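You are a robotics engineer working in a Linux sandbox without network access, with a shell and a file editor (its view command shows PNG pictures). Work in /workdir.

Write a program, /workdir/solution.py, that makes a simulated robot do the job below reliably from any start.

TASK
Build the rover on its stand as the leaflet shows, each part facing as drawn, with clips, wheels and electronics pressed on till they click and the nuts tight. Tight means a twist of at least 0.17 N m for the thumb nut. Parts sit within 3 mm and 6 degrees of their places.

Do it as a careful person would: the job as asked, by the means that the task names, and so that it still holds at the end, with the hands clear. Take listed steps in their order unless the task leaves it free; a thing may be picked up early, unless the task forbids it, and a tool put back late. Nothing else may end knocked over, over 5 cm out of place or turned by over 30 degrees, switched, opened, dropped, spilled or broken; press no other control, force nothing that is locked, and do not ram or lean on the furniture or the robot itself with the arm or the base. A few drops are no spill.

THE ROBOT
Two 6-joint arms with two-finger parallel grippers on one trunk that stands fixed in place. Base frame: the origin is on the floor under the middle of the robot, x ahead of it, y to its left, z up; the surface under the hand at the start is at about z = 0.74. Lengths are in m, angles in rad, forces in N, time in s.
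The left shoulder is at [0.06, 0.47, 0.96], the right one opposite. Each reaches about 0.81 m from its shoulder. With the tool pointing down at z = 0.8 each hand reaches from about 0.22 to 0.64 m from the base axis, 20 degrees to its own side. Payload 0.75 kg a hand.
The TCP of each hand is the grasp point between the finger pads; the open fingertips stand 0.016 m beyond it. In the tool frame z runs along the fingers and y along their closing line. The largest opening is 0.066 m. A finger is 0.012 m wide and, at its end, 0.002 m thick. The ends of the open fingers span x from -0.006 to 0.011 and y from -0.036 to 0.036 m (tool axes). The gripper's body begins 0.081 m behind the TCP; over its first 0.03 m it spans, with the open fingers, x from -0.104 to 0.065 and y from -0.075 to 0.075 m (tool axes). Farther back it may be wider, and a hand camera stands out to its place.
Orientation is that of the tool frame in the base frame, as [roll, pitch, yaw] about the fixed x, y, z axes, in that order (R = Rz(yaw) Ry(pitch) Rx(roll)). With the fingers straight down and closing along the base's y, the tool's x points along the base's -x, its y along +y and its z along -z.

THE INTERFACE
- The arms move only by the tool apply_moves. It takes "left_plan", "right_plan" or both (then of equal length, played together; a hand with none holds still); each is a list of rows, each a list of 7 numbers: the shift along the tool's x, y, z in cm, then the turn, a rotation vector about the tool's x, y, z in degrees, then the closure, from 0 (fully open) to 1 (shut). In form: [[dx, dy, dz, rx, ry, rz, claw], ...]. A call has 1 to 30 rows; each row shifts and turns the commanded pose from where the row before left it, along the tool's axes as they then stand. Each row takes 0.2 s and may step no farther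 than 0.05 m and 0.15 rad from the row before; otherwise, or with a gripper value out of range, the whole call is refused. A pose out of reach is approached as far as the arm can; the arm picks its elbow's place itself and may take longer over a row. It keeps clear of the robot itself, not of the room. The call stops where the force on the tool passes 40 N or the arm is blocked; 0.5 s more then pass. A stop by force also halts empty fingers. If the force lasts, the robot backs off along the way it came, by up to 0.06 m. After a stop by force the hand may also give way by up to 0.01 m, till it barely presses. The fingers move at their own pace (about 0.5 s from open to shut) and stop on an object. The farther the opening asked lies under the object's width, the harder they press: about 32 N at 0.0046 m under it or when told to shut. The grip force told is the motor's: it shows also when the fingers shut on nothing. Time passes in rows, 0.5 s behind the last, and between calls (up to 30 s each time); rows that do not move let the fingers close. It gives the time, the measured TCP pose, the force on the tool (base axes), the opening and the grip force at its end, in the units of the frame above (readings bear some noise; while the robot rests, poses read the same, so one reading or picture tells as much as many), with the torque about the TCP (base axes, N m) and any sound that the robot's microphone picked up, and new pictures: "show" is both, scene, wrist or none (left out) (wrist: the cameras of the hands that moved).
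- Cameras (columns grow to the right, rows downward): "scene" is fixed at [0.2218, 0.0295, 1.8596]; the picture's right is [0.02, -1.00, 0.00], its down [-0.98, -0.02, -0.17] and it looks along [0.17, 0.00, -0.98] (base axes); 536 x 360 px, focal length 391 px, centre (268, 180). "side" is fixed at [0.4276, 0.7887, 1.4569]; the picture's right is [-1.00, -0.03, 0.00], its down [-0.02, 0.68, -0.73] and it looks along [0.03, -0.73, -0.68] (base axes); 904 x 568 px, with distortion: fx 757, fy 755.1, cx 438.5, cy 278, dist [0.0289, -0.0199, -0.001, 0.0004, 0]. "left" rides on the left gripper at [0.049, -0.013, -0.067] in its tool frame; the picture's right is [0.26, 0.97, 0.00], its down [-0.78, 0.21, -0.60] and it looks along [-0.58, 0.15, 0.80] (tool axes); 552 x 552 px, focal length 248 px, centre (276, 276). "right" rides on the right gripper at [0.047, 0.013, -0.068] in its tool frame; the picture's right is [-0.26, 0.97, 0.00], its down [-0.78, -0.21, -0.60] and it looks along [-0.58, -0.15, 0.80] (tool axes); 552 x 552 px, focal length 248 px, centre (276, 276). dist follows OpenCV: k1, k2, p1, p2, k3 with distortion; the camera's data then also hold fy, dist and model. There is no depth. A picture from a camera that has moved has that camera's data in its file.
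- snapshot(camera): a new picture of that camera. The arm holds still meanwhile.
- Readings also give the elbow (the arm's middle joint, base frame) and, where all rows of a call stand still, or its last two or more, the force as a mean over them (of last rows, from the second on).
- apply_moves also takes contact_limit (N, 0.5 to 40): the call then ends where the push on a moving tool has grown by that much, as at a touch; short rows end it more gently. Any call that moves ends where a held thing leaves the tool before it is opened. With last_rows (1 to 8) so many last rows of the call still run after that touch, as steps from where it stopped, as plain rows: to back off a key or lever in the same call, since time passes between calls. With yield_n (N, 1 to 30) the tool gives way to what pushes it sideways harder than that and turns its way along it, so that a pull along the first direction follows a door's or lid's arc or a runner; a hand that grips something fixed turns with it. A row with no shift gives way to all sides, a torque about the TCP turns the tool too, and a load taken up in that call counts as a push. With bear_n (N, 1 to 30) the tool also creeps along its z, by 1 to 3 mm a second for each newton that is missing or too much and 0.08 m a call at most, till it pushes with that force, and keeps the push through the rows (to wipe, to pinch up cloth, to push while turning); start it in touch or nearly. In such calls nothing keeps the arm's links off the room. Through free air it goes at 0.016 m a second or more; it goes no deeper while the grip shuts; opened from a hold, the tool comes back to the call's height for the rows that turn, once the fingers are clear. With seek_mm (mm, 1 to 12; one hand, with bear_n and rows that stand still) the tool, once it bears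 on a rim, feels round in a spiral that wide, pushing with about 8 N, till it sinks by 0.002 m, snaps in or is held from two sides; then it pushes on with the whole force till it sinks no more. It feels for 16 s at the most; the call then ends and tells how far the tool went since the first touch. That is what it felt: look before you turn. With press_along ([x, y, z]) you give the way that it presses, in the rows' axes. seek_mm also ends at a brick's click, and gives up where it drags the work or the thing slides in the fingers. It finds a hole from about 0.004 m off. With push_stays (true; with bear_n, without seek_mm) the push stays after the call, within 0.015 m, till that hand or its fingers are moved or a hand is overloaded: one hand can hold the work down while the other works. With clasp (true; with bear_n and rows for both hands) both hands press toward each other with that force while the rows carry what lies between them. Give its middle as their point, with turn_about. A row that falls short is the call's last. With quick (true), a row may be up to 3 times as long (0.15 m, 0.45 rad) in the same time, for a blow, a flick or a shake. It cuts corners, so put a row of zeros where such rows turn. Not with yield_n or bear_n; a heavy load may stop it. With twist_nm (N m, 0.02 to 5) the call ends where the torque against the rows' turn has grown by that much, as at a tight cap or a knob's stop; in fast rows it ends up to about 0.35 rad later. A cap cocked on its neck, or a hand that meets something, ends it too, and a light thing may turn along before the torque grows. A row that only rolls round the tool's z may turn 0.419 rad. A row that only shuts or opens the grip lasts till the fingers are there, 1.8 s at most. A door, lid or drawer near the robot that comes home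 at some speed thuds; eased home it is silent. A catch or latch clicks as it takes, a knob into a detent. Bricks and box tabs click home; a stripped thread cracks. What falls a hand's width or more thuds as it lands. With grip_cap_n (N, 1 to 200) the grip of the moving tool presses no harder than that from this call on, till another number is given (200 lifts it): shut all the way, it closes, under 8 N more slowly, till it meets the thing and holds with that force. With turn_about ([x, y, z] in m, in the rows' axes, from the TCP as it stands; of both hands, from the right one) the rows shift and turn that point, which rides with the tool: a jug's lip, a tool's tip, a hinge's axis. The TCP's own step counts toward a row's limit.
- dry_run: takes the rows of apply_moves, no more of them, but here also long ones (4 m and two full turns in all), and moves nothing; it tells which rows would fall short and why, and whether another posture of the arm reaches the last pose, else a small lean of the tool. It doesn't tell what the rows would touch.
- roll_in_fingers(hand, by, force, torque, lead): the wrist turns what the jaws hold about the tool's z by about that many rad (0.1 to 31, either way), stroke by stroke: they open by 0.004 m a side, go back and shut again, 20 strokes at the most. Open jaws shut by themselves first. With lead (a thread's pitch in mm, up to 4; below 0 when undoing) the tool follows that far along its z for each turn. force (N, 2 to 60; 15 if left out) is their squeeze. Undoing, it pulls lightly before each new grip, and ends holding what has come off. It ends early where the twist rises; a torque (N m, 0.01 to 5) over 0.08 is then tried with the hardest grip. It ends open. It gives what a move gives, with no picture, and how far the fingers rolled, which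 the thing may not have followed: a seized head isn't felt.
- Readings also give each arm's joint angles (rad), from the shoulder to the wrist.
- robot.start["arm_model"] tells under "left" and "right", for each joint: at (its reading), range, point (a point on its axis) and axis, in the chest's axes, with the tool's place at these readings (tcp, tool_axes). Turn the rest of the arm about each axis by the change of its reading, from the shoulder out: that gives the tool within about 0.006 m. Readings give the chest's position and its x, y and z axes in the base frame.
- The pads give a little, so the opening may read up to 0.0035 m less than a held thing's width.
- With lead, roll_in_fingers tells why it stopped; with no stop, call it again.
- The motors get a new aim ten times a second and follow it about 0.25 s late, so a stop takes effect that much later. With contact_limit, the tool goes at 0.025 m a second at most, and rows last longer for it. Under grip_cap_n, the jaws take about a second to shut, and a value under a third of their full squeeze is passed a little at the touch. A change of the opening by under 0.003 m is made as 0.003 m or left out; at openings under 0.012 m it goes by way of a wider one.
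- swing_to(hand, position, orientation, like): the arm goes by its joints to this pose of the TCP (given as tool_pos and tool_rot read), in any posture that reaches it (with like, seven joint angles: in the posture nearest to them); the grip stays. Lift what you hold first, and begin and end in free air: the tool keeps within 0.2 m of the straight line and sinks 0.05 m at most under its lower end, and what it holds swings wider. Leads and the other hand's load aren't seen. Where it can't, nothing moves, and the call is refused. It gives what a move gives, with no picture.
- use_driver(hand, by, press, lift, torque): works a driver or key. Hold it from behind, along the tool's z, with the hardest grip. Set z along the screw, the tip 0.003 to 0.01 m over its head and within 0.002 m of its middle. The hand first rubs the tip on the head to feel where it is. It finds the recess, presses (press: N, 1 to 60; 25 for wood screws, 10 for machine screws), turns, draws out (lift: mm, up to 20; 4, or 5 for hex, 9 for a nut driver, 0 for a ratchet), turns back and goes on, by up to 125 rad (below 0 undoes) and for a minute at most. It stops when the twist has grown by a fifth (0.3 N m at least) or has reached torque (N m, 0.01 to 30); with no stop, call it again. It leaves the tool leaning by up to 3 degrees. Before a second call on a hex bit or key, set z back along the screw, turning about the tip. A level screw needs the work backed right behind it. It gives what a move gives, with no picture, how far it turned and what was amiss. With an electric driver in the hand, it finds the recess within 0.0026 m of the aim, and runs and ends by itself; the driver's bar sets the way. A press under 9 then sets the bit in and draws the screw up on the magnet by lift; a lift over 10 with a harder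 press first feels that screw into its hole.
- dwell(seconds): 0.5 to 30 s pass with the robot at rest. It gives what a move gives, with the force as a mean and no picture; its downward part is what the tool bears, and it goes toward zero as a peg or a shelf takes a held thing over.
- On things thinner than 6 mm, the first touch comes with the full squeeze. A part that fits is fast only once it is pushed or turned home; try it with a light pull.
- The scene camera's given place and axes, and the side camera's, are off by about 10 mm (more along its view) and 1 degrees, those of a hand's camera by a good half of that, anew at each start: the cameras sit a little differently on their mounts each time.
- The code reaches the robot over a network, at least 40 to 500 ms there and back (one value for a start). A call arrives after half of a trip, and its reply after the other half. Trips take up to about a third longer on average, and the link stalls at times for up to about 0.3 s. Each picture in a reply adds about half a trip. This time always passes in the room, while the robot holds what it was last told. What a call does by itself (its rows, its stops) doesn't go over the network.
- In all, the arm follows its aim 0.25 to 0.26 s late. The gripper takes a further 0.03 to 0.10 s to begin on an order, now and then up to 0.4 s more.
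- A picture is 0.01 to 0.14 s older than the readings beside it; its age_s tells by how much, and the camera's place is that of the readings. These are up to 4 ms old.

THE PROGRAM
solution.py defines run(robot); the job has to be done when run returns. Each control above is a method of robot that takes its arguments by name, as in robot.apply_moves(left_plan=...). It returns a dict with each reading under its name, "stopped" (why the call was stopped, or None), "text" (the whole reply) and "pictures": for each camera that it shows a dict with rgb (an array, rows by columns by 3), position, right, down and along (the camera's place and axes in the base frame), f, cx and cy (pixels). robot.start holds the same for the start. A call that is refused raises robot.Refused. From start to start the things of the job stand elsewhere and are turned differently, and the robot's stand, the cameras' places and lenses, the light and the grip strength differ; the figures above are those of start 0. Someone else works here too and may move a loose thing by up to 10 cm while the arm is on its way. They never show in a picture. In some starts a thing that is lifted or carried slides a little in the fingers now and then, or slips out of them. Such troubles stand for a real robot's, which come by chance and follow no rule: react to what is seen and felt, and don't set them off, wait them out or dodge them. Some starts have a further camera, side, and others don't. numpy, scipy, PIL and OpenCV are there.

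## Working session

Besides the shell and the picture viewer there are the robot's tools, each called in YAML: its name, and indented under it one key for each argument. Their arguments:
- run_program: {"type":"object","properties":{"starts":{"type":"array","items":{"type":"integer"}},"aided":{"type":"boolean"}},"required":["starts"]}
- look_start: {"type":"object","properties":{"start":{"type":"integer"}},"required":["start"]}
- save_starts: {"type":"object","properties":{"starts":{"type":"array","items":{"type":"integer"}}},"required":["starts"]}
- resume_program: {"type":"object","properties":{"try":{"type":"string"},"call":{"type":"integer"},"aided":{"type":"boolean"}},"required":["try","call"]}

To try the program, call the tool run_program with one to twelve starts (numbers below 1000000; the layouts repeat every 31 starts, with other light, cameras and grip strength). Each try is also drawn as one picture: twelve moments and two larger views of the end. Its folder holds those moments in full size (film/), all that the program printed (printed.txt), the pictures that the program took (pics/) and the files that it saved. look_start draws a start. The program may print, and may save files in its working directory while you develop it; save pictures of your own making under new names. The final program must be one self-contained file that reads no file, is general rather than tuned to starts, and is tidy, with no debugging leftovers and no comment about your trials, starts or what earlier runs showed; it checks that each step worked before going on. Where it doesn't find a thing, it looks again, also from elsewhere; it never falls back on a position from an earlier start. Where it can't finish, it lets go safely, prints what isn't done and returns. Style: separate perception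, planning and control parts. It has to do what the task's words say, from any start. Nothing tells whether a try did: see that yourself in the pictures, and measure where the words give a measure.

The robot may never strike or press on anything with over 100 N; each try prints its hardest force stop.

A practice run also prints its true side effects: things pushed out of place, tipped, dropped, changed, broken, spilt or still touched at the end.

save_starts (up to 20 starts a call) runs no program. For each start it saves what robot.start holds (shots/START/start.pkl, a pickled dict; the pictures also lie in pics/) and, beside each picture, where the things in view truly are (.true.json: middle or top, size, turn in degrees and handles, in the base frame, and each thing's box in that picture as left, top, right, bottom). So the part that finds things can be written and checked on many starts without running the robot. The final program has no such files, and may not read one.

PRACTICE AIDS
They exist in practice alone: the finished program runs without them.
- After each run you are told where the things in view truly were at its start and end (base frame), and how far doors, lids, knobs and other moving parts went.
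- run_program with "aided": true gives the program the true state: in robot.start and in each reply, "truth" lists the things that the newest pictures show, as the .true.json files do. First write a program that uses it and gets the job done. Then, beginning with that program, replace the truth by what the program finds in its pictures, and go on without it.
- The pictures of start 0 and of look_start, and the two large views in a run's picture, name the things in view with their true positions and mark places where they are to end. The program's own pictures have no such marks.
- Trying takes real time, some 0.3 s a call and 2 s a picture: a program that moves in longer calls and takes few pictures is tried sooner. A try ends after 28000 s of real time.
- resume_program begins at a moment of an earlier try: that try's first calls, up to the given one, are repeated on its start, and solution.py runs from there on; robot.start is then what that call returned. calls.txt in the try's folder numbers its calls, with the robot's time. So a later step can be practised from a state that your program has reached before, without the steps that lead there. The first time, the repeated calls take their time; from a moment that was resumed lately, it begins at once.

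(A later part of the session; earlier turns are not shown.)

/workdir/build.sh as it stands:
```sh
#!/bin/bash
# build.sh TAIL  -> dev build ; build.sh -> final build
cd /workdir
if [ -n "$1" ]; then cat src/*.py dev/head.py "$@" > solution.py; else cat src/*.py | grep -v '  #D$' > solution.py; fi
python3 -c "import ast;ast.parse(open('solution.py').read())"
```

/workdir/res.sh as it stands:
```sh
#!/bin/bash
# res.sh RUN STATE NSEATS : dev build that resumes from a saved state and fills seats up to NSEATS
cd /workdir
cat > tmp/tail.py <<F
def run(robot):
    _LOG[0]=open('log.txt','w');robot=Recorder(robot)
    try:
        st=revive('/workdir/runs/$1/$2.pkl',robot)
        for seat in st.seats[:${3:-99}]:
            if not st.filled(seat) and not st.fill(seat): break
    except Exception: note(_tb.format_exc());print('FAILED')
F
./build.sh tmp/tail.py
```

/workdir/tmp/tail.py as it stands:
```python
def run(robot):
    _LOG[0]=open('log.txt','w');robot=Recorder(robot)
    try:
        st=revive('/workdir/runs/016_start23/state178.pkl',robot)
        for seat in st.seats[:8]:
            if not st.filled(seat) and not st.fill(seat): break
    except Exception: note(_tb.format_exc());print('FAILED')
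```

```bash
cd /workdir && cat src/g_control.py src/h_job.py
```

```text
# ======================================================================================
# Control: one arm
# ======================================================================================

class Trouble(Exception):
    """A step did not go as planned."""


class Arm:
    """Moves one arm by its joints, allowing for their give and friction. Poses and postures are true ones."""

    STIFFNESS = np.array([45.0, 250, 230, 12, 115, 12])
    SAG = np.array([0, 2.85, 2.0, 0, 4.0, 0]) / 1000
    FRICTION = np.array([2.0, 3.5, 3.0, 1.0, 1.0, 2.0]) / 1000
    LOAD_FRICTION = np.array([0, 1.35, 0.2, 0, 0, 0]) / 1000
    DEADBAND = np.array([0.25, 0.5, 0.5, 1.0, 1.0, 2.0]) / 1000

    def __init__(self, robot, hand):
        self.robot, self.hand, side = robot, hand, 1 if hand == "left" else -1
        self.signs = np.array([-side, 1, 1, -side, 1, -side])
        self.chain = Chain((60, 470 * side, 960))
        self.home = np.array([0.35 * side, -0.5, 2.2, 0, 1.4, 0])
        self.closure, self.bias, self.held, self.sounds = 0.0, np.zeros(3), None, ""
        self.read(robot.start)
        mount = inv(self.chain.tool(self.reading)) @ Picture(robot.start["pictures"][hand]).T
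        self.calibration = Calibration(self.chain, mount)
        self.aim, self.command, self.lost = self.reading, self.reading, True

    def read(self, reply):
        """Takes over a reply's readings; the tool's pose sharpens the joint angles."""
        q = np.array(reply[self.hand + "_joint angles"])[[0, 1, 3, 4, 5, 6]] * self.signs
        told = pose(np.array(reply[self.hand + "_tool_pos"]) * 1000,
                    Rotation.from_euler("xyz", reply[self.hand + "_tool_rot"]).as_matrix())
        origins, axes, _, T = self.chain.links(q)
        weights = np.repeat([1 / 0.08, 1 / 0.001], 3)
        slope = carried_along(T[:3, 3], origins, axes).T * weights[:, None]
        self.reading = q + np.linalg.solve(slope.T @ slope + np.eye(6) / 0.001 ** 2, slope.T @ (gap(T, told) * weights))
        self.opening = reply[self.hand + "_width"] * 1000
        self.force = np.array(reply.get(self.hand + "_mean force") or reply[self.hand + "_ft_force"])
        self.reply, self.sounds = reply, self.sounds + str(reply.get("heard") or "")
        if reply.get('heard'): note('HEARD', reply['heard'])  #D

    def posture(self):
        return self.calibration.true(self.reading)

    def tool(self):
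        return self.chain.tool(self.posture())

    def lead(self, q, way):
        """How far the command has to lie beyond a posture that is reached in this direction."""
        torque = self.chain.links(q)[2]
        drag = way * (self.FRICTION + self.LOAD_FRICTION * np.abs(torque))
        return drag - self.SAG * torque

    def synchronise(self):
        """Makes the robot's own aim known again. Only in free air."""
        command = self.reading + self.lead(self.reading, 0) if self.lost is True else self.lost
        T = self.chain.tool(command)
        self.read(self.robot.swing_to(hand=self.hand, position=(T[:3, 3] / 1000).tolist(),
                                      orientation=Rotation.from_matrix(T[:3, :3]).as_euler("xyz").tolist(),
                                      like=np.insert(command * self.signs, 2, 0).tolist()))
        self.aim, self.command, self.lost = self.reading, command, False

    def rows(self, commands):
        """Rows of apply_moves that lead through commanded postures, each with the posture it ends in."""
        rows, last = [], self.command
        for command in commands:
            for count in itertools.count(1):
                postures = last + (command - last) * np.linspace(0, 1, count + 1)[:, None]
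                poses = self.chain.tool(postures)
                steps = np.array([gap(np.eye(4), inv(a) @ b) for a, b in zip(poses, poses[1:])])
                if np.linalg.norm(steps[:, :3], axis=1).max() < 48 and np.linalg.norm(steps[:, 3:], axis=1).max() < 0.145:
                    break
            rows += [([*step[:3] / 10, *step[3:] / DEG, self.closure], q) for step, q in zip(steps, postures[1:])]
            last = command
        return rows

    def send(self, rows, **options):
        """Plays rows. Returns False if the robot stopped or fell short."""
        while rows:
            count = 30 if len(rows) > 34 else len(rows) if len(rows) <= 30 else len(rows) - 5
            batch, rows = rows[:count], rows[count:]
            plan = {self.hand + "_plan": [[float(value) for value in row] for row, _ in batch]}
            reply = self.robot.apply_moves(**plan, **({} if rows else options))
            self.read(reply)
            self.command = batch[-1][1]
            if reply["stopped"] or "out of reach" in reply["text"] or "would meet" in reply["text"]:
                note("STOPPED", self.hand, reply["stopped"], reply["text"][:300])  #D
                self.aim, self.command, self.lost = self.reading, self.reading, True
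                return False
        return True

    def follow(self, path, still=0, push=None, **options):
        """Goes through postures, a row for each; at the end it may give a push (N) with the fingertips."""
        command, commands = self.command, []
        for goal in self.calibration.reading(np.array(path)):
            way = np.where(np.abs(goal - self.aim) > self.DEADBAND, np.sign(goal - self.aim), 0)
            self.aim = np.where(way, goal, self.aim)
            low, high = self.aim + self.lead(self.aim, -1), self.aim + self.lead(self.aim, 1)
            command = np.where(way < 0, low, np.where(way > 0, high, np.clip(command, low, high)))
            commands.append(command)
        if push is not None:
            origins, axes, _, T = self.chain.links(self.aim)
            torque = carried_along(apply(T, FINGERTIP), origins, axes)[:, :3] @ push / 1000
            commands += [command + share * torque / self.STIFFNESS for share in (0.35, 0.7, 1, 1, 1, 1, 0.5, 0)]
        return self.send(self.rows(commands + commands[-1:] * still), **options)

    def paced(self, leg, speed):
        """Postures along a leg, a row apart, that start and end gently. Speed: mm a row."""
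        leg = np.array(leg)
        fine = np.vstack([leg[:1]] + [sweep(a, b, 40)[1:] for a, b in zip(leg, leg[1:])])
        poses = self.chain.tool(fine)
        steps = np.array([gap(a, b) for a, b in zip(poses, poses[1:])])
        lengths = np.maximum(np.linalg.norm(steps[:, :3], axis=1) / speed, np.linalg.norm(steps[:, 3:], axis=1) / 0.14)
        marks = np.r_[0, np.cumsum(np.maximum(lengths, np.abs(np.diff(fine, axis=0)).max(1) / 0.2) + 1e-9)]
        count = int(np.ceil(marks[-1] + 1.5))
        pace = np.minimum(1, 0.25 + 0.4 * np.minimum(np.arange(count), np.arange(count)[::-1]))
        at = np.cumsum(pace) / pace.sum() * marks[-1]
        return [np.array([np.interp(mark, marks, column) for column in fine.T]) for mark in at]

    def travel(self, legs, **options):
        if self.lost is not False:
            self.synchronise()
        self.bias = np.zeros(3)
        return self.follow([q for leg in legs for q in self.paced(leg, 40)], **options)

    def glide(self, *poses, step=4.0, still=2, **options):
        """Moves the tool straight from one nearby pose to the next, by about a step a row."""
        first = self.calibration.true(self.aim)
        stops, path = [self.chain.tool(first)] + [pose(self.bias) @ T for T in poses], []
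        for start, end in zip(stops, stops[1:]):
            miss = gap(start, end)
            count = int(max(norm(miss[:3]) / step, norm(miss[3:]) / 0.05)) + 1
            path += [blend(start, end, share) for share in np.linspace(0, 1, count + 1)[1:]]
        q = self.chain.solve(np.array(path))
        q[:, [3, 5]] = np.unwrap(np.vstack([first, q])[:, [3, 5]], axis=0)[1:]
        if not self.follow(np.clip(q, self.chain.LOW - 0.01, self.chain.HIGH + 0.01), still, **options):
            raise Trouble("the arm was stopped")

    def learn(self, point, way=np.zeros(3)):
        """Allows from now on for how far a point of the tool fell short of its aim, except along a blocked way."""
        miss = apply(self.chain.tool(self.calibration.true(self.aim)), point) - apply(self.tool(), point) - self.bias
        self.bias = self.bias + 0.65 * (miss - way * (way @ miss))

    def close_in(self, T, point, way, distances, **options):
        """Nears a pose in short steps through free air, each of which corrects the next."""
        for distance in distances:
            self.glide(pose(-way * distance) @ T, **(options if distance == distances[-1] else {}))
            self.learn(point)

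    def relax(self):
        """Takes back any push."""
        self.aim = self.reading
        self.follow([self.posture()], 1)

    def set_opening(self, opening, **options):
        self.closure = float(np.clip(1 - opening / OPENING, 0, 1))
        self.send(self.rows([self.command] * 3), **options)
        note("opening", opening, round(self.opening, 1), self.reply[self.hand + "_gripper_force"])  #D

    def picture(self):
        """The picture that came with the last move, or a new one."""
        data = (self.reply.get("pictures") or {}).get(self.hand) if self.reply is not self.robot.start else None
        if data is None:
            self.send(self.rows([self.command] * 2), show="wrist")
            data = self.reply["pictures"].get(self.hand) or self.robot.snapshot(camera=self.hand)["pictures"][self.hand]
        self.reply = {**self.reply, "pictures": None}
        return WristPicture(data, self.calibration, self.reading, self.opening, self.held is not None)

    def holds(self, kind):
        return self.held is not None and self.held.kind is kind

    def bodies(self):
        """The gripper and its load, in the tool's frame."""
        gripper = Thing(gripper_shape(self.hand, round(self.opening)), np.eye(4))
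        return [gripper] + ([Thing(self.held.body, self.held.T)] if self.held else [])


# ======================================================================================
# The job
# ======================================================================================

class Station:
    """Both arms and their map: looking and getting about."""

    def __init__(self, robot):
        self.robot = robot
        self.arms = [Arm(robot, hand) for hand in HANDS]
        self.world = World([arm.calibration for arm in self.arms])

    def router(self, arm):
        return Router(arm.chain, arm.bodies(), Room(self.world.obstacles()))

    def go(self, arm, q, **options):
        """Takes an arm to a posture by a free way, after sending the other one home."""
        for other in self.arms:
            if other is not arm and np.abs(other.posture() - other.home).max() > 0.2 and q is not arm.home:
                self.go(other, other.home)
        legs = self.router(arm).route(arm.posture(), q)
        if legs is None:
            raise Trouble("no free way")
        if not arm.travel(legs, **options):
            raise Trouble("the arm was stopped on its way")

    def view(self, arm, target, distance, direction=-EZ, roll=None):
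        """A picture of a point from about that far and that direction, or None if there is no such place."""
        router = self.router(arm)
        for q in viewpoints(arm.chain, arm.calibration.mount(), target, distance, direction, arm.posture(), roll)[:60]:
            if router.margin([q], 25) >= 25:
                self.go(arm, q, still=2, show="wrist")
                return arm.picture()
        return None

    def look(self, arm, focus=None, thorough=False):
        """Updates what the hand holds and where the arm is from a new picture. Returns it and the parts' qualities."""
        picture = arm.picture()
        if arm.held and arm.held.follow(picture, self.world.parts) < 0.25:
            note("LOAD UNSEEN")  #D
        qualities = self.world.observe(picture, focus, thorough)
        note_look(self, arm, picture, focus)  #D
        return picture, qualities

    def get_bearings(self):
        """Finds the leaflet and the stand in the fixed cameras, and calibrates both arms on the stand."""
        for arm in self.arms:
            arm.lost = arm.home
            arm.synchronise()
        cameras = [name for name in ("scene", "side") if name in self.robot.start["pictures"]]
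        pictures = [Picture(self.robot.snapshot(camera=name)["pictures"][name]) for name in cameras]
        leaflet = Part(LEAFLET, max(map(find_leaflet, pictures), key=lambda entry: entry[0])[1])
        stand = Part(STAND, max((find_stand(p, [leaflet]) for p in pictures), key=lambda entry: entry[0])[1])
        note("leaflet", leaflet.T[:3, 3], "stand", stand.T[:3, 3])  #D
        self.world.parts += [leaflet, stand]
        self.world.table = np.vstack([stand.middle(), apply(leaflet.T, [(0, -200, 0), (0, 200, 0)])])
        for arm in self.arms:
            outward = unit((stand.middle() - arm.chain.shoulder) * [1, 1, 0])
            aside = np.cross(EZ, outward)
            views = [(260, 0.3, 0, 0), (230, 0.4, 0.5, 1.3), (230, 0.4, -0.5, -1.3), (230, 1.0, 0, 0), (220, 0.7, 0, 2.6)]
            pictures = [self.view(arm, stand.middle(), distance, unit(out * outward + side * aside - EZ), roll)
                        for distance, out, side, roll in views]
            pictures = [picture for picture in pictures if picture]
            arm.calibration.find_fingers(pictures)
            for picture in pictures:
                picture.screen()
                quality = follow_up(picture, stand, 80, [leaflet])
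                note("stand view", round(quality, 2), gap(picture.T, arm.calibration.camera(picture.reading)))  #D
                if quality > 0.4:
                    self.world.register(picture, 2, [stand])
                    self.world.adjust(5)

    def survey(self, round_number):
        """Pictures of the whole table; later rounds look from nearer and from other sides."""
        xs, ys, distance = ((290, 450, 600, 720), (70, 270, 470), 290)
        if round_number:
            xs, ys, distance = ((270, 400, 530, 660), (30 + 40 * round_number, 220, 380, 540), 215)
        pictures = []
        for arm in self.arms[::-1]:
            side = np.sign(arm.chain.shoulder[1])
            for row, y in enumerate(ys):
                for x in xs[::(-1) ** row]:
                    direction = unit([0.35 * bool(round_number), (0, 0.35, -0.35)[round_number] * side, -1])
                    pictures.append(self.view(arm, np.array([x, y * side, TABLE_Z]), distance, direction))
        return [picture for picture in pictures if picture]

    def missing(self):
        """How many parts of each kind are not on the map."""
        counts = {kind: count - len(self.world.of(kind)) - sum(arm.holds(kind) for arm in self.arms)
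                  for kind, count in KIT.items()}
        return {kind: count for kind, count in counts.items() if count > 0}

    def take_stock(self, needed, rounds=(0, 1, 2)):
        """Looks over the table till all parts of the needed kinds are on the map."""
        for round_number in rounds:
            if not set(needed) & set(self.missing()):
                return
            finder = Finder(self.world, self.survey(round_number))
            finder.tighten(reach=6)
            wanted = list(self.missing().items())
            wanted[2:2] = [(kind, 1) for kind in HOLDERS if not self.world.of(kind)]
            for kind, count in wanted:
                if finder.find(kind, count) and kind in (CHASSIS, DECK, MOTOR):
                    finder.tighten()
            finder.tighten()

    def nearest_arm(self, point):
        return min(self.arms, key=lambda arm: norm(point - arm.chain.shoulder) + 500 * bool(arm.held))

    def search_around(self, spot, doubted=None):
        """Looks around a place from several sides, and enters what is missing from the map there."""
        arm, target = self.nearest_arm(spot), np.array([*spot[:2], TABLE_Z])
        outward = unit((target - arm.chain.shoulder) * [1, 1, 0])
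        shifts = [70 * rot(a * DEG * EZ) @ outward for a in (0, 120, 240)]
        pictures = [self.view(arm, target + shift, 225, unit(0.45 * outward - shift / 200 - EZ)) for shift in shifts]
        finder = Finder(self.world, [picture for picture in pictures + [self.view(arm, target, 180)] if picture])
        finder.tighten()
        if doubted and doubted.absences:
            self.world.remove(doubted)
        for kind, count in self.missing().items():
            finder.find(kind, count)
        finder.tighten()

    def update_map(self):
        """Finds again the loose parts that pictures no longer show in their places."""
        for part in list(self.world.parts):
            if part.loose() and part.absences >= 3:
                self.search_around(part.middle(), part)
```

```bash
cd /workdir && cat src/i_handling.py src/j_build.py dev/head.py; cat tmp/lg.sh tmp/lk.py dev/spot.py dev/lib.py
```

```text
class Fitting:
    """A held part on its way into a seat."""

    def __init__(self, visit, host):
        self.arm, self.load, self.seat, self.host = visit.arm, visit.arm.held, visit.stop.seat, host
        self.within = inv(host.T) @ self.load.kind.nearest(host.T @ self.seat.T, visit.T @ self.load.T)
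        self.way = host.T[:3, :3] @ self.seat.way
        self.middle = apply(inv(self.within) @ self.seat.T, self.seat.tips.mean(0))

    def tip(self):
        """The middle of the points that touch first, in the tool's frame."""
        return apply(self.load.T, self.middle)

    def aim(self, short, aside=0):
        """The tool's pose with the part so far short of home, and shifted aside."""
        return pose(aside - self.way * short) @ self.host.T @ self.within @ inv(self.load.T)

    def miss(self):
        return apply(self.host.T @ self.within, self.middle) - apply(self.arm.tool(), self.tip())

    def short(self):
        return self.miss() @ self.way


class Handler(Station):
    """Takes parts up and puts them down or into their seats."""

    def pinpoint(self, picture, part):
        """Makes sure that a part is where the map has it, or finds it close by."""
        poses = [spin(angle * DEG * EZ, part.middle()) @ part.T for angle in (0, -12, 12)]
        others = [other for other in self.world.parts if other is not part]
        results = []
        for T in [part.T] + [T for _, T in match_poses(picture, part.shape, poses, 12, others)[:2]]:
            trial = Part(part.kind, T)
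            fit = Fit([(picture, trial)], [Finder.tie(trial)], others).run(6, 400)
            results.append((fit.quality(trial)[0] + 0.05 * (T is part.T), trial.T))
        quality, T = max(results, key=lambda entry: entry[0])
        shift = np.abs(apply(T, part.shape.corners) - apply(part.kind.nearest(part.T, T), part.shape.corners)).max()
        note("pinpoint", part.kind.name, round(quality, 2), round(shift, 1))  #D
        if quality < 0.35:
            part.absences = 9
            raise Trouble(f"the {part.kind.name} is not where it was")
        if shift > 2.5:
            self.world.moved(part, T)

    def take(self, visit, part):
        arm, grasp, grip = visit.arm, visit.grasp, inv(part.T) @ visit.T
        square = inv(part.T) @ part.kind.nearest(part.T, visit.T @ inv(grasp.T)) @ grasp.T
        arm.set_opening(grasp.opening)
        self.go(arm, straight(arm.chain, visit.T, 40 * EZ)[-1], still=2, show="wrist")
        picture = arm.picture()
        self.pinpoint(picture, part)
        self.world.observe(picture, part, True)
        note_look(self, arm, picture, part)  #D
        arm.close_in(part.T @ grip, PAD, -EZ, [16], show="wrist")
        self.look(arm, part)
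        arm.close_in(part.T @ grip, PAD, -EZ, [10, 4, 0])
        note("at grasp", apply(part.T @ grip, PAD) - apply(arm.tool(), PAD))  #D
        arm.set_opening(0, show="wrist")
        if abs(arm.opening - grasp.width + 1.5) > 4:
            arm.set_opening(grasp.opening)
            raise Trouble(f"the {part.kind.name} is not properly between the fingers")
        self.world.remove(part)
        arm.held = Load(part.kind, inv(arm.tool()) @ part.T, square, grasp.width)
        arm.held.settle(arm.picture(), self.world.parts)
        arm.glide(pose(30 * EZ) @ arm.tool(), show="wrist")
        self.look(arm)

    def let_go(self, arm, opening, seat=None, levels=None):
        """Opens the fingers and lifts the hand. Returns the part that it leaves."""
        arm.relax()
        part = Part(arm.held.kind, arm.tool() @ arm.held.T, seat, levels)
        arm.set_opening(opening)
        arm.held = None
        self.world.parts.append(part)
        arm.glide(pose(35 * EZ) @ arm.tool(), show="wrist")
        return part

    def park(self, visit):
        arm = visit.arm
        goal = arm.held.kind.nearest(visit.stop.T, visit.T @ arm.held.T)
        self.go(arm, straight(arm.chain, goal @ inv(arm.held.T), 18 * EZ)[-1], still=2, show="wrist")
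        self.look(arm)
        arm.close_in(goal @ inv(arm.held.T), PAD, -EZ, [6])
        arm.glide(pose(-2 * EZ) @ goal @ inv(arm.held.T))
        part = self.let_go(arm, visit.grasp.opening)
        part.T = part.kind.settled(part.T)
        picture = arm.picture()
        self.pinpoint(picture, part)
        self.world.observe(picture, part, True)
        note_look(self, arm, picture, part)  #D

    def insert(self, visit, host):
        """Brings a held part into its seat, as far as it goes without force."""
        arm, fitting = visit.arm, Fitting(visit, host)
        depth, way = fitting.seat.depth, fitting.way
        self.go(arm, straight(arm.chain, fitting.aim(depth + 12), 10 * EZ)[-1], still=2, show="wrist")
        self.look(arm, host, True)
        for aside in search_pattern(way):
            arm.close_in(fitting.aim(depth, aside), fitting.tip(), way, [11, 7], show="wrist")
            self.look(arm, host)
            arm.close_in(fitting.aim(depth, aside), fitting.tip(), way, [4.5, 2])
            note("before", fitting.miss())  #D
            arm.glide(fitting.aim(depth - 8, aside), step=2.5, show="wrist")
            note("probe", aside, fitting.miss(), arm.force)  #D
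            self.look(arm, host)
            note("seen", fitting.miss())  #D
            if fitting.short() < depth - 2.5:
                break
            arm.glide(fitting.aim(depth + 16, aside))
        else:
            raise Trouble(f"the {fitting.seat.kind.name} does not enter its seat")
        while fitting.short() > 1:
            short = fitting.short()
            arm.glide(fitting.aim(max(short - 12, -4), way * short - fitting.miss()), step=3)
            note("advance", fitting.miss(), arm.force)  #D
            if fitting.short() > short - 2:
                break
        return fitting

    def press(self, arm, direction):
        """Pushes harder and harder till something clicks. Returns whether it did."""
        for force in (6, 9, 12, 16, 20, 25):
            if "snap" in arm.sounds:
                break
            arm.aim = arm.reading
            arm.follow([arm.posture()], 2, push=force * direction, show="wrist")
            note("push", force, arm.force)  #D
        return "snap" in arm.sounds

    def mount(self, visit, host):
        arm, seat = visit.arm, visit.stop.seat
        arm.sounds = ""
        fitting = self.insert(visit, host)
        if seat.fix in ("click", "squeeze"):
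            inward = -host.T[:3, 0] * np.sign(seat.T[0, 3]) * (seat.fix == "click")
            self.press(arm, fitting.way + 0.3 * inward)
        self.look(arm, host)
        note("seated", fitting.miss())  #D
        part = self.let_go(arm, visit.grasp.opening, seat, [host.T @ seat.T])
        self.look(arm, host, True)
        note("RESULT", seat.kind.name, gap(inv(host.T) @ part.kind.nearest(part.T, host.T @ seat.T), seat.T) * [1, 1, 1, 57, 57, 57])  #D


class Builder(Handler):
    """Works through the leaflet."""

    def __init__(self, robot):
        super().__init__(robot)
        self.seats = [seat for step in assembly_steps() for seat in step]
        self.cleared = set()

    def host_pose(self, kind):
        """Where a host is, or where it will be."""
        seated = [part for part in self.world.of(kind) if not part.loose()]
        seat = next((seat for seat in self.seats if seat.kind is kind), None)
        return seated[0].T if seated else self.host_pose(seat.host) @ seat.T

    def goals(self, seats):
        return [Stop(self.host_pose(seat.host), seat) for seat in seats]

    def filled(self, seat):
        return any(part.seat is seat for part in self.world.parts)

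    def holder(self):
        return next((arm for arm in self.arms if arm.held), None)

    def put_aside(self, part, keep_out=(), depth=0):
        """Moves a part to a free place from which it can later go to its seat."""
        goals = self.goals([seat for seat in self.seats if seat.kind is part.kind and not self.filled(seat)])
        _, visits = plan_transfers(self.world, self.arms, part, goals, aside=True, keep_out=keep_out)
        if not visits:
            raise Trouble(f"no way to put the {part.kind.name} aside")
        if self.make_way(part, visits[:2], keep_out, depth + 1):
            self.take(visits[0], part)
            self.park(visits[1])

    def make_way(self, part, visits, keep_out=(), depth=0):
        """True if nothing is in the way of the visits; otherwise it puts one thing aside."""
        blockers = [blocker for visit in visits for blocker in visit.blockers if blocker is not part]
        if blockers and depth > 2:
            raise Trouble("too many things are in the way")
        if blockers:
            self.put_aside(blockers[0], [*keep_out, *(thing for visit in visits for thing in visit.space(part.kind))], depth)
        return not blockers

    def endangered(self, part):
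        """Whether a loose part lies where the rover is to be, or where it will be out of the hands' reach in its turn."""
        kinds, stand = [seat.kind for seat in self.seats], self.world.of(STAND)[0]
        earlier = self.seats[:kinds.index(part.kind)]
        if not earlier or norm(part.middle() - stand.middle()) > 260:
            return False
        if clearance(part.solid(), Thing(rover_shadow(len(earlier) >= kinds.index(WHEEL)), stand.T)) < 8:
            return True
        fixed = [thing for thing in self.world.obstacles() if thing.part is None or not thing.part.loose()]
        rover = [Thing(seat.kind.body, self.host_pose(seat.host) @ seat.T) for seat in earlier if not self.filled(seat)]
        return grasp_cost(self.arms, part, fixed + rover) > grasp_cost(self.arms, part, fixed) + 4

    def clear_stand(self):
        """True if no loose part is endangered by the rover; otherwise it puts one aside."""
        for part in self.world.parts:
            if part.loose() and part not in self.cleared:
                if self.endangered(part):
                    self.put_aside(part)
                    return False
                self.cleared.add(part)
        return True

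    def choose(self, seat):
        """The loose part that is easiest to bring to a seat, and the visits for that."""
        if not any(part.loose() for part in self.world.of(seat.kind)):
            self.take_stock([seat.kind])
        best, goals = (np.inf, [], None), self.goals([seat])
        for part in sorted(self.world.of(seat.kind), key=lambda part: part.middle()[1] * np.sign(seat.T[0, 3])):
            if part.loose() and best[0] > 2 * Transfers.TRANSFER:
                best = min(best, (*plan_transfers(self.world, self.arms, part, goals), part), key=lambda entry: entry[0])
        if not best[1]:
            raise Trouble(f"no {seat.kind.name} can be brought to its seat")
        return best[2], best[1]

    def advance(self, seat):
        """Makes one transfer toward filling a seat."""
        self.update_map()
        if not self.clear_stand():
            return
        part, visits = self.choose(seat)
        if not self.make_way(part, visits):
            return
        self.take(visits[0], part)
        if visits[1].stop.seat is None:
            self.park(visits[1])
        else:
            self.mount(visits[1], self.world.of(seat.host)[0])

    def fill(self, seat):
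        troubles = 0
        for _ in range(24):
            try:
                self.advance(seat)
            except Trouble as trouble:
                print(f"{seat.kind.name}: {trouble}")
                note("TROUBLE", trouble)  #D
                troubles += 1
                self.recover()
            checkpoint(self)  #D
            if self.filled(seat) or troubles > 7:
                break
        return self.filled(seat)

    def recover(self):
        if self.holder():
            raise RuntimeError("holding")

    def prepare(self):
        """Calibrates the arms and maps the table. A nut may lie hidden under the deck till that is taken away."""
        self.get_bearings()
        self.take_stock(KIT, (0, 1))
        self.take_stock(set(KIT) - {NUT}, (2,))

    def build(self):
        for seat in self.seats:
            if not self.filled(seat) and not self.fill(seat):
                return
import pickle as _pickle, os as _os, time as _time, sys as _sys, traceback as _tb
np.set_printoptions(precision=2,suppress=True,linewidth=220)
_LOG=[None];_CALLS=[0];_T0=_time.process_time();_SIM=[0]
def note(*a):
    s=f'[{_CALLS[0]} {_SIM[0]:.0f}s cpu{_time.process_time()-_T0:.0f}] '+' '.join(str(x) for x in a)
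    if _LOG[0]: _LOG[0].write(s+'\n');_LOG[0].flush()
    else: print(s)
_MOVES=[]
def note_move(arm,q,way): _MOVES.append((_CALLS[0],arm.hand,q,way,arm.reading,arm.command,arm.force,arm.trim.copy()))
class Recorder:
    def __init__(s,robot):
        s.robot=robot;s.start=robot.start;s.Refused=robot.Refused;s.f=open('tape.pkl','wb');s.dump('start',{},robot.start)
    def dump(s,name,k,r):
        r=dict(r)
        if name!='start' and r.get('pictures'): r['pictures']={c:{a:(cv2.imencode('.png',b)[1] if a=='rgb' else b) for a,b in p.items()} for c,p in r['pictures'].items()}
        _pickle.dump((_CALLS[0],name,k,r),s.f);s.f.flush()
    def __getattr__(s,name):
        def call(**k):
            _CALLS[0]+=1
            r=getattr(s.robot,name)(**k);_SIM[0]=r.get('time_s',_SIM[0]);s.dump(name,k,r);return r
        return call
def read_tape(path):
    out=[]
    with open(path,'rb') as f:
        while True:
            try: out.append(_pickle.load(f))
            except (EOFError,_pickle.UnpicklingError): return out
def unpack(r):
    r=dict(r)
    if r.get('pictures'): r['pictures']={c:{a:(cv2.imdecode(b,1) if a=='rgb' and b.ndim<3 else b) for a,b in p.items()} for c,p in r['pictures'].items()}
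    return r
class Replay:
    class Refused(Exception): pass
    class End(BaseException): pass
    def __init__(s,path,at=None):
        s.tape=read_tape(path+'/tape.pkl');s.start=s.tape[0][3];s.k=0
        if at is not None: s.k=[t[0] for t in s.tape].index(at)
    def __getattr__(s,name):
        def call(**k):
            s.k+=1
            if s.k>=len(s.tape): raise s.End()
            n,nm,kk,r=s.tape[s.k];_CALLS[0]=n;_SIM[0]=r.get('time_s',_SIM[0])
            assert nm==name,(n,nm,name)
            return unpack(r)
        return call
class _P(_pickle.Pickler):
    def persistent_id(s,o):
        if isinstance(o,(Recorder,Replay)): return ('robot',)
        if isinstance(o,Kind): return ('kind',o.name)
        if isinstance(o,type) and globals().get(o.__name__) is o and o.__module__==Kind.__module__: return ('class',o.__name__)
        if isinstance(o,Shape):
            for k in globals().values():
                if isinstance(k,Kind):
                    if k.shape is o: return ('shape',k.name)
                    if k.body is o: return ('body',k.name)
    def reducer_override(s,o):
        if type(o).__module__==Kind.__module__ and not isinstance(o,type) and hasattr(o,'__dict__') and globals().get(type(o).__name__) is type(o):
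            import copyreg
            return copyreg._reconstructor,(type(o),object,None),o.__dict__
        return NotImplemented
def save_state(o,path):
    with open(path,'wb') as f: _P(f).dump((_CALLS[0],o))
def load_state(path,robot=None):
    kinds={k.name:k for k in globals().values() if isinstance(k,Kind)}
    class U(_pickle.Unpickler):
        def persistent_load(s,p):
            return robot if p[0]=='robot' else globals()[p[1]] if p[0]=='class' else kinds[p[1]] if p[0]=='kind' else getattr(kinds[p[1]],p[0])
    n,o=U(open(path,'rb')).load();_CALLS[0]=n;return o
def note_look(st,arm,picture,focus):
    if not _LOG[0]: return
    _os.makedirs('looks',exist_ok=True)
    things=[Part(p.kind,p.T) for p in st.world.parts if picture.share_seen(p)>0.1 and norm(p.middle()-picture.T[:3,3])<350]
    if arm.held: things.append(Part(arm.held.kind,picture.T@inv(arm.calibration.mount())@arm.held.T))
    save_state((picture.T,picture.f,picture.centre,arm.hand,picture.opening,arm.calibration.mount(),things,arm.held is not None),f'looks/{_CALLS[0]}.pkl')
def checkpoint(st):
    if _LOG[0]: save_state(st,f'state{_CALLS[0]}.pkl');note('checkpoint',sum(st.filled(s) for s in st.seats))
def revive(path,robot):
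    st=load_state(path,robot);st.__class__=Builder;old=getattr(st,'seats',[]);st.seats=[x for step in assembly_steps() for x in step]
    st.__dict__.setdefault('cleared',set())
    for p in st.world.parts+[s.part for s in st.world.sightings]:
        p.__dict__.setdefault('levels',None);p.__dict__.setdefault('absences',0)
        if p.seat is not None and p.seat not in st.seats: p.seat=min([x for x in st.seats if x.kind is p.kind],key=lambda x:norm((x.T-p.seat.T)[:3,3]))
    for a in st.arms:
        c=a.calibration
        for k,v in dict(aim=a.reading,bias=np.zeros(3),sounds='').items(): a.__dict__.setdefault(k,v)
        if not hasattr(c,'local'): c.local,c.local_doubt,c.locality=np.zeros(6),np.diag(c.LOCAL_SPREAD**2),np.zeros(6)
    return st
#!/bin/bash
# lg.sh RUN [from] [to] : the log without perception chatter
f=$(ls -d /workdir/runs/$(printf %03d $1)_*${4:-}|head -1)/log.txt
grep -vE "\] (observe|load|opening|examine|found|stand view|fingers|spoked)" $f | awk -v a=${2:-0} -v b=${3:-99999} '{n=substr($1,2)+0; if($1!~/^\[[0-9]/ || (n>=a&&n<=b)) print}' | sed -E 's/ [0-9]+s cpu[0-9]+\]/]/; s/  +/ /g' | cut -c1-220
# lk.py RUN CALL[,CALL..] [x0,y0,x1,y1,scale,cols] : pictures of a run with the model's edges
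exec(open('/workdir/dev/lib.py').read())
run=glob.glob('/workdir/runs/%03d_*'%int(sys.argv[1]))[0];calls=[int(c) for c in sys.argv[2].split(',')]
x0,y0,x1,y1,sc,cols=eval(sys.argv[3]) if len(sys.argv)>3 else (0,0,552,552,1,3)
plain=len(sys.argv)>4
tape={t[0]:t for t in read_tape(run+'/tape.pkl')};ims=[]
for c in calls:
    pics=unpack(tape[c][3]).get('pictures')
    if not pics: print('no picture',c);continue
    data=list(pics.values())[0];im=cv2.resize(data['rgb'][y0:y1,x0:x1,::-1],None,fx=sc,fy=sc,interpolation=cv2.INTER_CUBIC)
    f=f'{run}/looks/{c}.pkl'
    if os.path.exists(f) and not plain:
        T,ff,cen,hand,op,mount,things,held=load_state(f);p=Picture(data);p.T=T
        fing=Thing(finger_shape(op),T@inv(mount))
        for k,t in enumerate(things+[fing]):
            o=Outline(p,t,things+[fing])
            for q in (p.project(o.points())+.5-[x0,y0])*sc-.5:
                cv2.circle(im,tuple((q*16).astype(int)),9,(255,0,255) if t is fing else (0,255,255) if held and k==len(things)-1 else (0,255,0),-1,cv2.LINE_AA,4)
    cv2.putText(im,str(c),(5,20),0,0.7,(0,0,255),2);ims.append(im)
if os.path.exists('/workdir/tmp/a.png'): os.remove('/workdir/tmp/a.png')
while len(ims)%cols and len(ims)>cols: ims.append(0*ims[0])
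cv2.imwrite('/workdir/tmp/a.png',np.vstack([np.hstack(ims[k:k+cols]) for k in range(0,len(ims),cols)]))
# spot.py RUNDIR x,y,z [n] [half] : crops of all wrist pictures that show a point (true calibration from the last state)
exec(open('/workdir/dev/plan_lib.py').read())
def pictures_of(run,st,lo=0,hi=1e9):
    out=[]
    for n,name,k,r in read_tape(run+'/tape.pkl'):
        if name=='start' or not r.get('pictures') or not lo<=n<=hi or 'left_width' not in r: continue
        for arm in st.arms:
            if arm.hand in r['pictures']:
                arm.sounds='';arm.read(r);p=WristPicture(unpack(r)['pictures'][arm.hand],arm.calibration,arm.reading,arm.opening,False);p.call=n;out.append(p)
    return out
def crops(pics,P,n=8,half=40,size=200):
    c=sorted([(norm(P-p.T[:3,3]),k) for k,p in enumerate(pics) if p.shows(p.project(P),5) and (P-p.T[:3,3])@p.T[:3,2]>20])[:n];ims=[]
    for d,k in c:
        p=pics[k];uv=p.project(P);h=half*p.f/((P-p.T[:3,3])@p.T[:3,2]);sc=size/(2*h)
        im=cv2.warpAffine(p.rgb[...,::-1].copy(),np.array([[sc,0,-(uv[0]-h)*sc],[0,sc,-(uv[1]-h)*sc]]),(size,size),flags=cv2.INTER_CUBIC);cv2.putText(im,f'{p.call} {d:.0f}',(3,14),0,.45,(0,0,255),1);ims.append(im)
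    return np.hstack(ims+[np.zeros((size,size,3),np.uint8)]*(n-len(ims)))
def last_state(run): return load_state(max(glob.glob(run+'/state*.pkl'),key=lambda f:int(f.split('state')[-1][:-4])))
import sys,pickle,json,os,time,glob
sys.path[:0]=['/workdir/tmp']
for f in sorted(glob.glob('/workdir/src/*.py')): exec(compile(open(f).read(),f,'exec'))
exec(compile(open('/workdir/dev/head.py').read(),'head','exec'))
from mont import mont
from lst2 import things as truth
np.set_printoptions(precision=2,suppress=True,linewidth=200)
def overlay(p,outs,sc=2,size=None,pad=25,label=''):
    uv=np.vstack([p.project(o.points()) for o in outs]+[np.zeros((0,2))])
    if not len(uv): uv=np.array([[200,200],[300,300.]])
    c=(uv.min(0)+uv.max(0))/2;half=np.ptp(uv,axis=0).max()/2+pad
    if size: sc=size/(2*half)
    M=np.array([[sc,0,-(c[0]-half)*sc],[0,sc,-(c[1]-half)*sc]])
    im=cv2.warpAffine(p.rgb[...,::-1].copy(),M,(int(2*half*sc+.5),)*2,flags=cv2.INTER_CUBIC)
    for o in outs:
        if not len(o.index):continue
        t=o.misses(0.9)[1]
        for q,tt in zip(p.project(o.points())@M[:,:2].T+M[:,2],t):
            cv2.circle(im,tuple((q*16).astype(int)),10,(0,255,0) if tt>0.3 else (0,0,255),-1,cv2.LINE_AA,4)
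    cv2.putText(im,'%s %s'%(label,' '.join('%.2f'%o.quality() for o in outs[:4])),(5,20),0,0.6,(0,255,255),2)
    return im
def start(s): return pickle.load(open(f'/workdir/shots/{s}/start.pkl','rb'))
```

```bash
cd /workdir && ./res.sh 020_start23 state202 8 && ls runs/020_start23 | head -30 && tmp/lg.sh 20 | tail -30
```

```text
calls.txt
film
film.png
log.txt
looks
pics
printed.txt
solution.py
state202.pkl
tape.pkl
[199] HEARD snap
[199] push 9 [ 0.66 -2.43 2.61]
[199] SLIP [ 0.85 -0.29 -0.69 0.56 2.35 0.18] 0.42 0.49
[199] seated [ 0.03 -0.39 -1.4 ]
[202] RESULT clip [-0.44 -0.11 -0.47 -0.25 -0.16 -1.28]
[202] checkpoint 5
[202] plan clip inf
[202] TROUBLE no clip can be brought to its seat
[202] checkpoint 5
[202] plan clip inf
[202] TROUBLE no clip can be brought to its seat
[202] checkpoint 5
[202] plan clip inf
[202] TROUBLE no clip can be brought to its seat
[202] checkpoint 5
[202] plan clip inf
[202] TROUBLE no clip can be brought to its seat
[202] checkpoint 5
[202] plan clip inf
[202] TROUBLE no clip can be brought to its seat
[202] checkpoint 5
[202] plan clip inf
[202] TROUBLE no clip can be brought to its seat
[202] checkpoint 5
[202] plan clip inf
[202] TROUBLE no clip can be brought to its seat
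[202] checkpoint 5
[202] plan clip inf
[202] TROUBLE no clip can be brought to its seat
[202] checkpoint 5
```

resume_program:
  try: "020_start23"
  call: 202

```text
start 23: the program ran to its end; ended at 812 s after 81 calls; force stops 0; side effects: none; picture: runs/022_start23/film.png
truly, at the start (base frame, m): rover chassis middle [0.357, 0.157, 0.784], turned -92.0 degrees; upper deck middle [0.465, -0.215, 0.767], turned 112.0 degrees; rover battery middle [0.28, -0.018, 0.75], turned 21.0 degrees; rover motor middle [0.238, 0.063, 0.751], turned 23.0 degrees; rover motor middle [0.25, -0.149, 0.751], turned 148.0 degrees; tall spacer middle [0.612, 0.25, 0.761], turned -140.0 degrees; tall spacer middle [0.487, 0.151, 0.761], turned -4.0 degrees; tall spacer middle [0.547, 0.078, 0.761], turned 103.0 degrees; tall spacer middle [0.33, 0.336, 0.761], turned 149.0 degrees; rover wheel middle [0.258, 0.294, 0.776], turned -171.0 degrees; motor clip middle [0.335, 0.048, 0.748], turned -112.0 degrees; rover wheel middle [0.267, -0.266, 0.776], turned 30.0 degrees; motor clip middle [0.235, -0.394, 0.748], turned 174.0 degrees; thumb nut middle [0.568, -0.437, 0.746], turned -140.0 degrees; thumb nut middle [0.614, -0.351, 0.746], turned 77.0 degrees; thumb nut middle [0.457, -0.41, 0.746], turned 39.0 degrees
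truly, at the end (base frame, m): rover chassis middle [0.424, -0.05, 0.804], turned -90.0 degrees; upper deck middle [0.272, -0.064, 0.756], turned 180.0 degrees; rover battery middle [0.387, -0.049, 0.794], turned 89.0 degrees; rover motor middle [0.45, -0.003, 0.795], turned 108.0 degrees; rover motor middle [0.45, -0.098, 0.795], turned 103.0 degrees; tall spacer middle [0.612, 0.25, 0.761], turned -140.0 degrees; tall spacer middle [0.487, 0.151, 0.761], turned -4.0 degrees; tall spacer middle [0.547, 0.078, 0.761], turned 103.0 degrees; tall spacer middle [0.33, 0.336, 0.761], turned 149.0 degrees; rover wheel middle [0.258, 0.294, 0.776], turned -171.0 degrees; motor clip middle [0.447, -0.011, 0.802], turned 91.0 degrees; rover wheel middle [0.267, -0.266, 0.776], turned 30.0 degrees; motor clip middle [0.47, -0.327, 0.754], turned -116.0 degrees; thumb nut middle [0.568, -0.437, 0.746], turned -140.0 degrees; thumb nut middle [0.614, -0.351, 0.746], turned 77.0 degrees; thumb nut middle [0.457, -0.41, 0.746], turned 39.0 degrees
clip: the clip is not where it was
clip: the clip is not where it was
clip: the clip is not where it was
clip: the clip is not where it was
clip: the clip is not where it was
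clip: the clip is not where it was
clip: the clip is not where it was
clip: the clip is not where it was
```

```bash
cd /workdir && tmp/lg.sh 22 | head -60
```

```text
[202] plan upper deck 6.4 | r w44 [ 468. -216. 755.] tilt 11 | r w44 [275. -65. 744.] tilt 5 | r w44 [275. -65. 744.] tilt 5 | r w44 [427. -50. 830.] tilt 5 
[205] pinpoint upper deck 0.82 0.6
[209] at grasp [ 0.14 0.09 -0.05]
[210] settle 0.69 [ 0.07 0.06 0.36 -0.09 0.07 -0.13] pinch at [ 2.71 -0.01 12.17]
[217] pinpoint upper deck 0.79 0.2
[217] checkpoint 5
[217] plan clip 10.1 | r w14 [ 239. -395. 748.] tilt 10 | r w14 [ 465. -330. 748.] tilt 10 | r w27 [ 465. -330. 748.] tilt 45 | r w27 [450. -89. 801.] tilt 45 
[219] pinpoint clip 0.87 1.0
[223] at grasp [ 0.39 0.47 -0.47]
[224] settle 0.76 [ 0.06 0.47 -0.4 0.06 0.27 0.04] pinch at [ 3.28 0.18 12.03]
[232] pinpoint clip 0.35 5.5
[232] checkpoint 5
[232] plan clip 5.1 | r w27 [ 473. -329. 748.] tilt 45 | r w27 [450. -89. 801.] tilt 45 
[234] pinpoint clip 0.24 12.4
[234] TROUBLE the clip is not where it was
[234] checkpoint 5
[238] plan clip 5.1 | r w27 [ 473. -330. 748.] tilt 45 | r w27 [450. -89. 801.] tilt 45 
[241] pinpoint clip 0.24 1.5
[241] TROUBLE the clip is not where it was
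[241] checkpoint 5
[245] plan clip 5.1 | r w27 [ 472. -329. 748.] tilt 45 | r w27 [450. -89. 801.] tilt 45 
[248] pinpoint clip 0.25 1.0
[248] TROUBLE the clip is not where it was
[248] checkpoint 5
[252] plan clip 5.1 | r w27 [ 473. -329. 748.] tilt 45 | r w27 [450. -89. 801.] tilt 45 
[255] pinpoint clip 0.24 1.4
[255] TROUBLE the clip is not where it was
[255] checkpoint 5
[259] plan clip 5.1 | r w27 [ 472. -329. 748.] tilt 45 | r w27 [450. -89. 801.] tilt 45 
[262] pinpoint clip 0.23 1.5
[262] TROUBLE the clip is not where it was
[262] checkpoint 5
[266] plan clip 5.1 | r w27 [ 473. -329. 748.] tilt 45 | r w27 [450. -89. 801.] tilt 45 
[269] pinpoint clip 0.24 1.5
[269] TROUBLE the clip is not where it was
[269] checkpoint 5
[273] plan clip 5.1 | r w27 [ 473. -329. 748.] tilt 45 | r w27 [450. -89. 801.] tilt 45 
[276] pinpoint clip 0.24 1.3
[276] TROUBLE the clip is not where it was
[276] checkpoint 5
[280] plan clip 5.1 | r w27 [ 473. -329. 748.] tilt 45 | r w27 [450. -89. 801.] tilt 45 
[283] pinpoint clip 0.24 1.6
[283] TROUBLE the clip is not where it was
[283] checkpoint 5
```

```bash
cd /workdir && python3 tmp/lk.py 22 224,227,230,232,234,236 "(126,60,426,360,1.6,3)" plain; grep -E "^\[22[4-9]|^\[23[0-2]" runs/022_start23/log.txt | cut -c1-200
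```

```text
no picture 230
[224 574s cpu4] opening 0 12.5 29.5
[224 574s cpu4] settle 0.76 [ 0.06  0.47 -0.4   0.06  0.27  0.04] pinch at [ 3.28  0.18 12.03]
[225 576s cpu4] load clip 0.84 [ 0.01  0.01 -0.14 -0.12  0.1   0.  ] free [ 0.07  0.06 -0.34 -0.41  0.11 -0.12] 0.83
[225 576s cpu4] observe wheel:0.53(-1.0,3.1,-2.5) beaco:0.72(0.3,0.4,-1.3) low [] local [ 0.14  0.54  0.34  0.44 -0.63 -0.64]
[227 588s cpu4] load clip 0.84 [ 0.01  0.04 -0.1  -0.08  0.09  0.02] free [ 0.06  0.07 -0.25 -0.24  0.11 -0.07] 0.85
[227 588s cpu4] observe senso:0.58(0.1,-0.9,-0.1) low [] local [-0.12 -0.07 -0.   -0.41  0.28  0.29]
[231 595s cpu4] opening 25 25.5 0.0
[232 598s cpu4] pinpoint clip 0.35 5.5
[232 598s cpu4] observe socke:0.74(-1.7,-1.7,-1.3) senso:0.69(0.3,-0.7,-0.2) thumb:0.82(0.1,-0.3,0.5) low [('clip', 0.3)] local [-0.09 -0.13 -0.03 -0.77  0.52  0.33]
[232 598s cpu4] checkpoint 5
[232 598s cpu4] plan clip 5.1 | r w27 [ 473. -329.  748.] tilt 45  | r w27 [450. -89. 801.] tilt 45 
```

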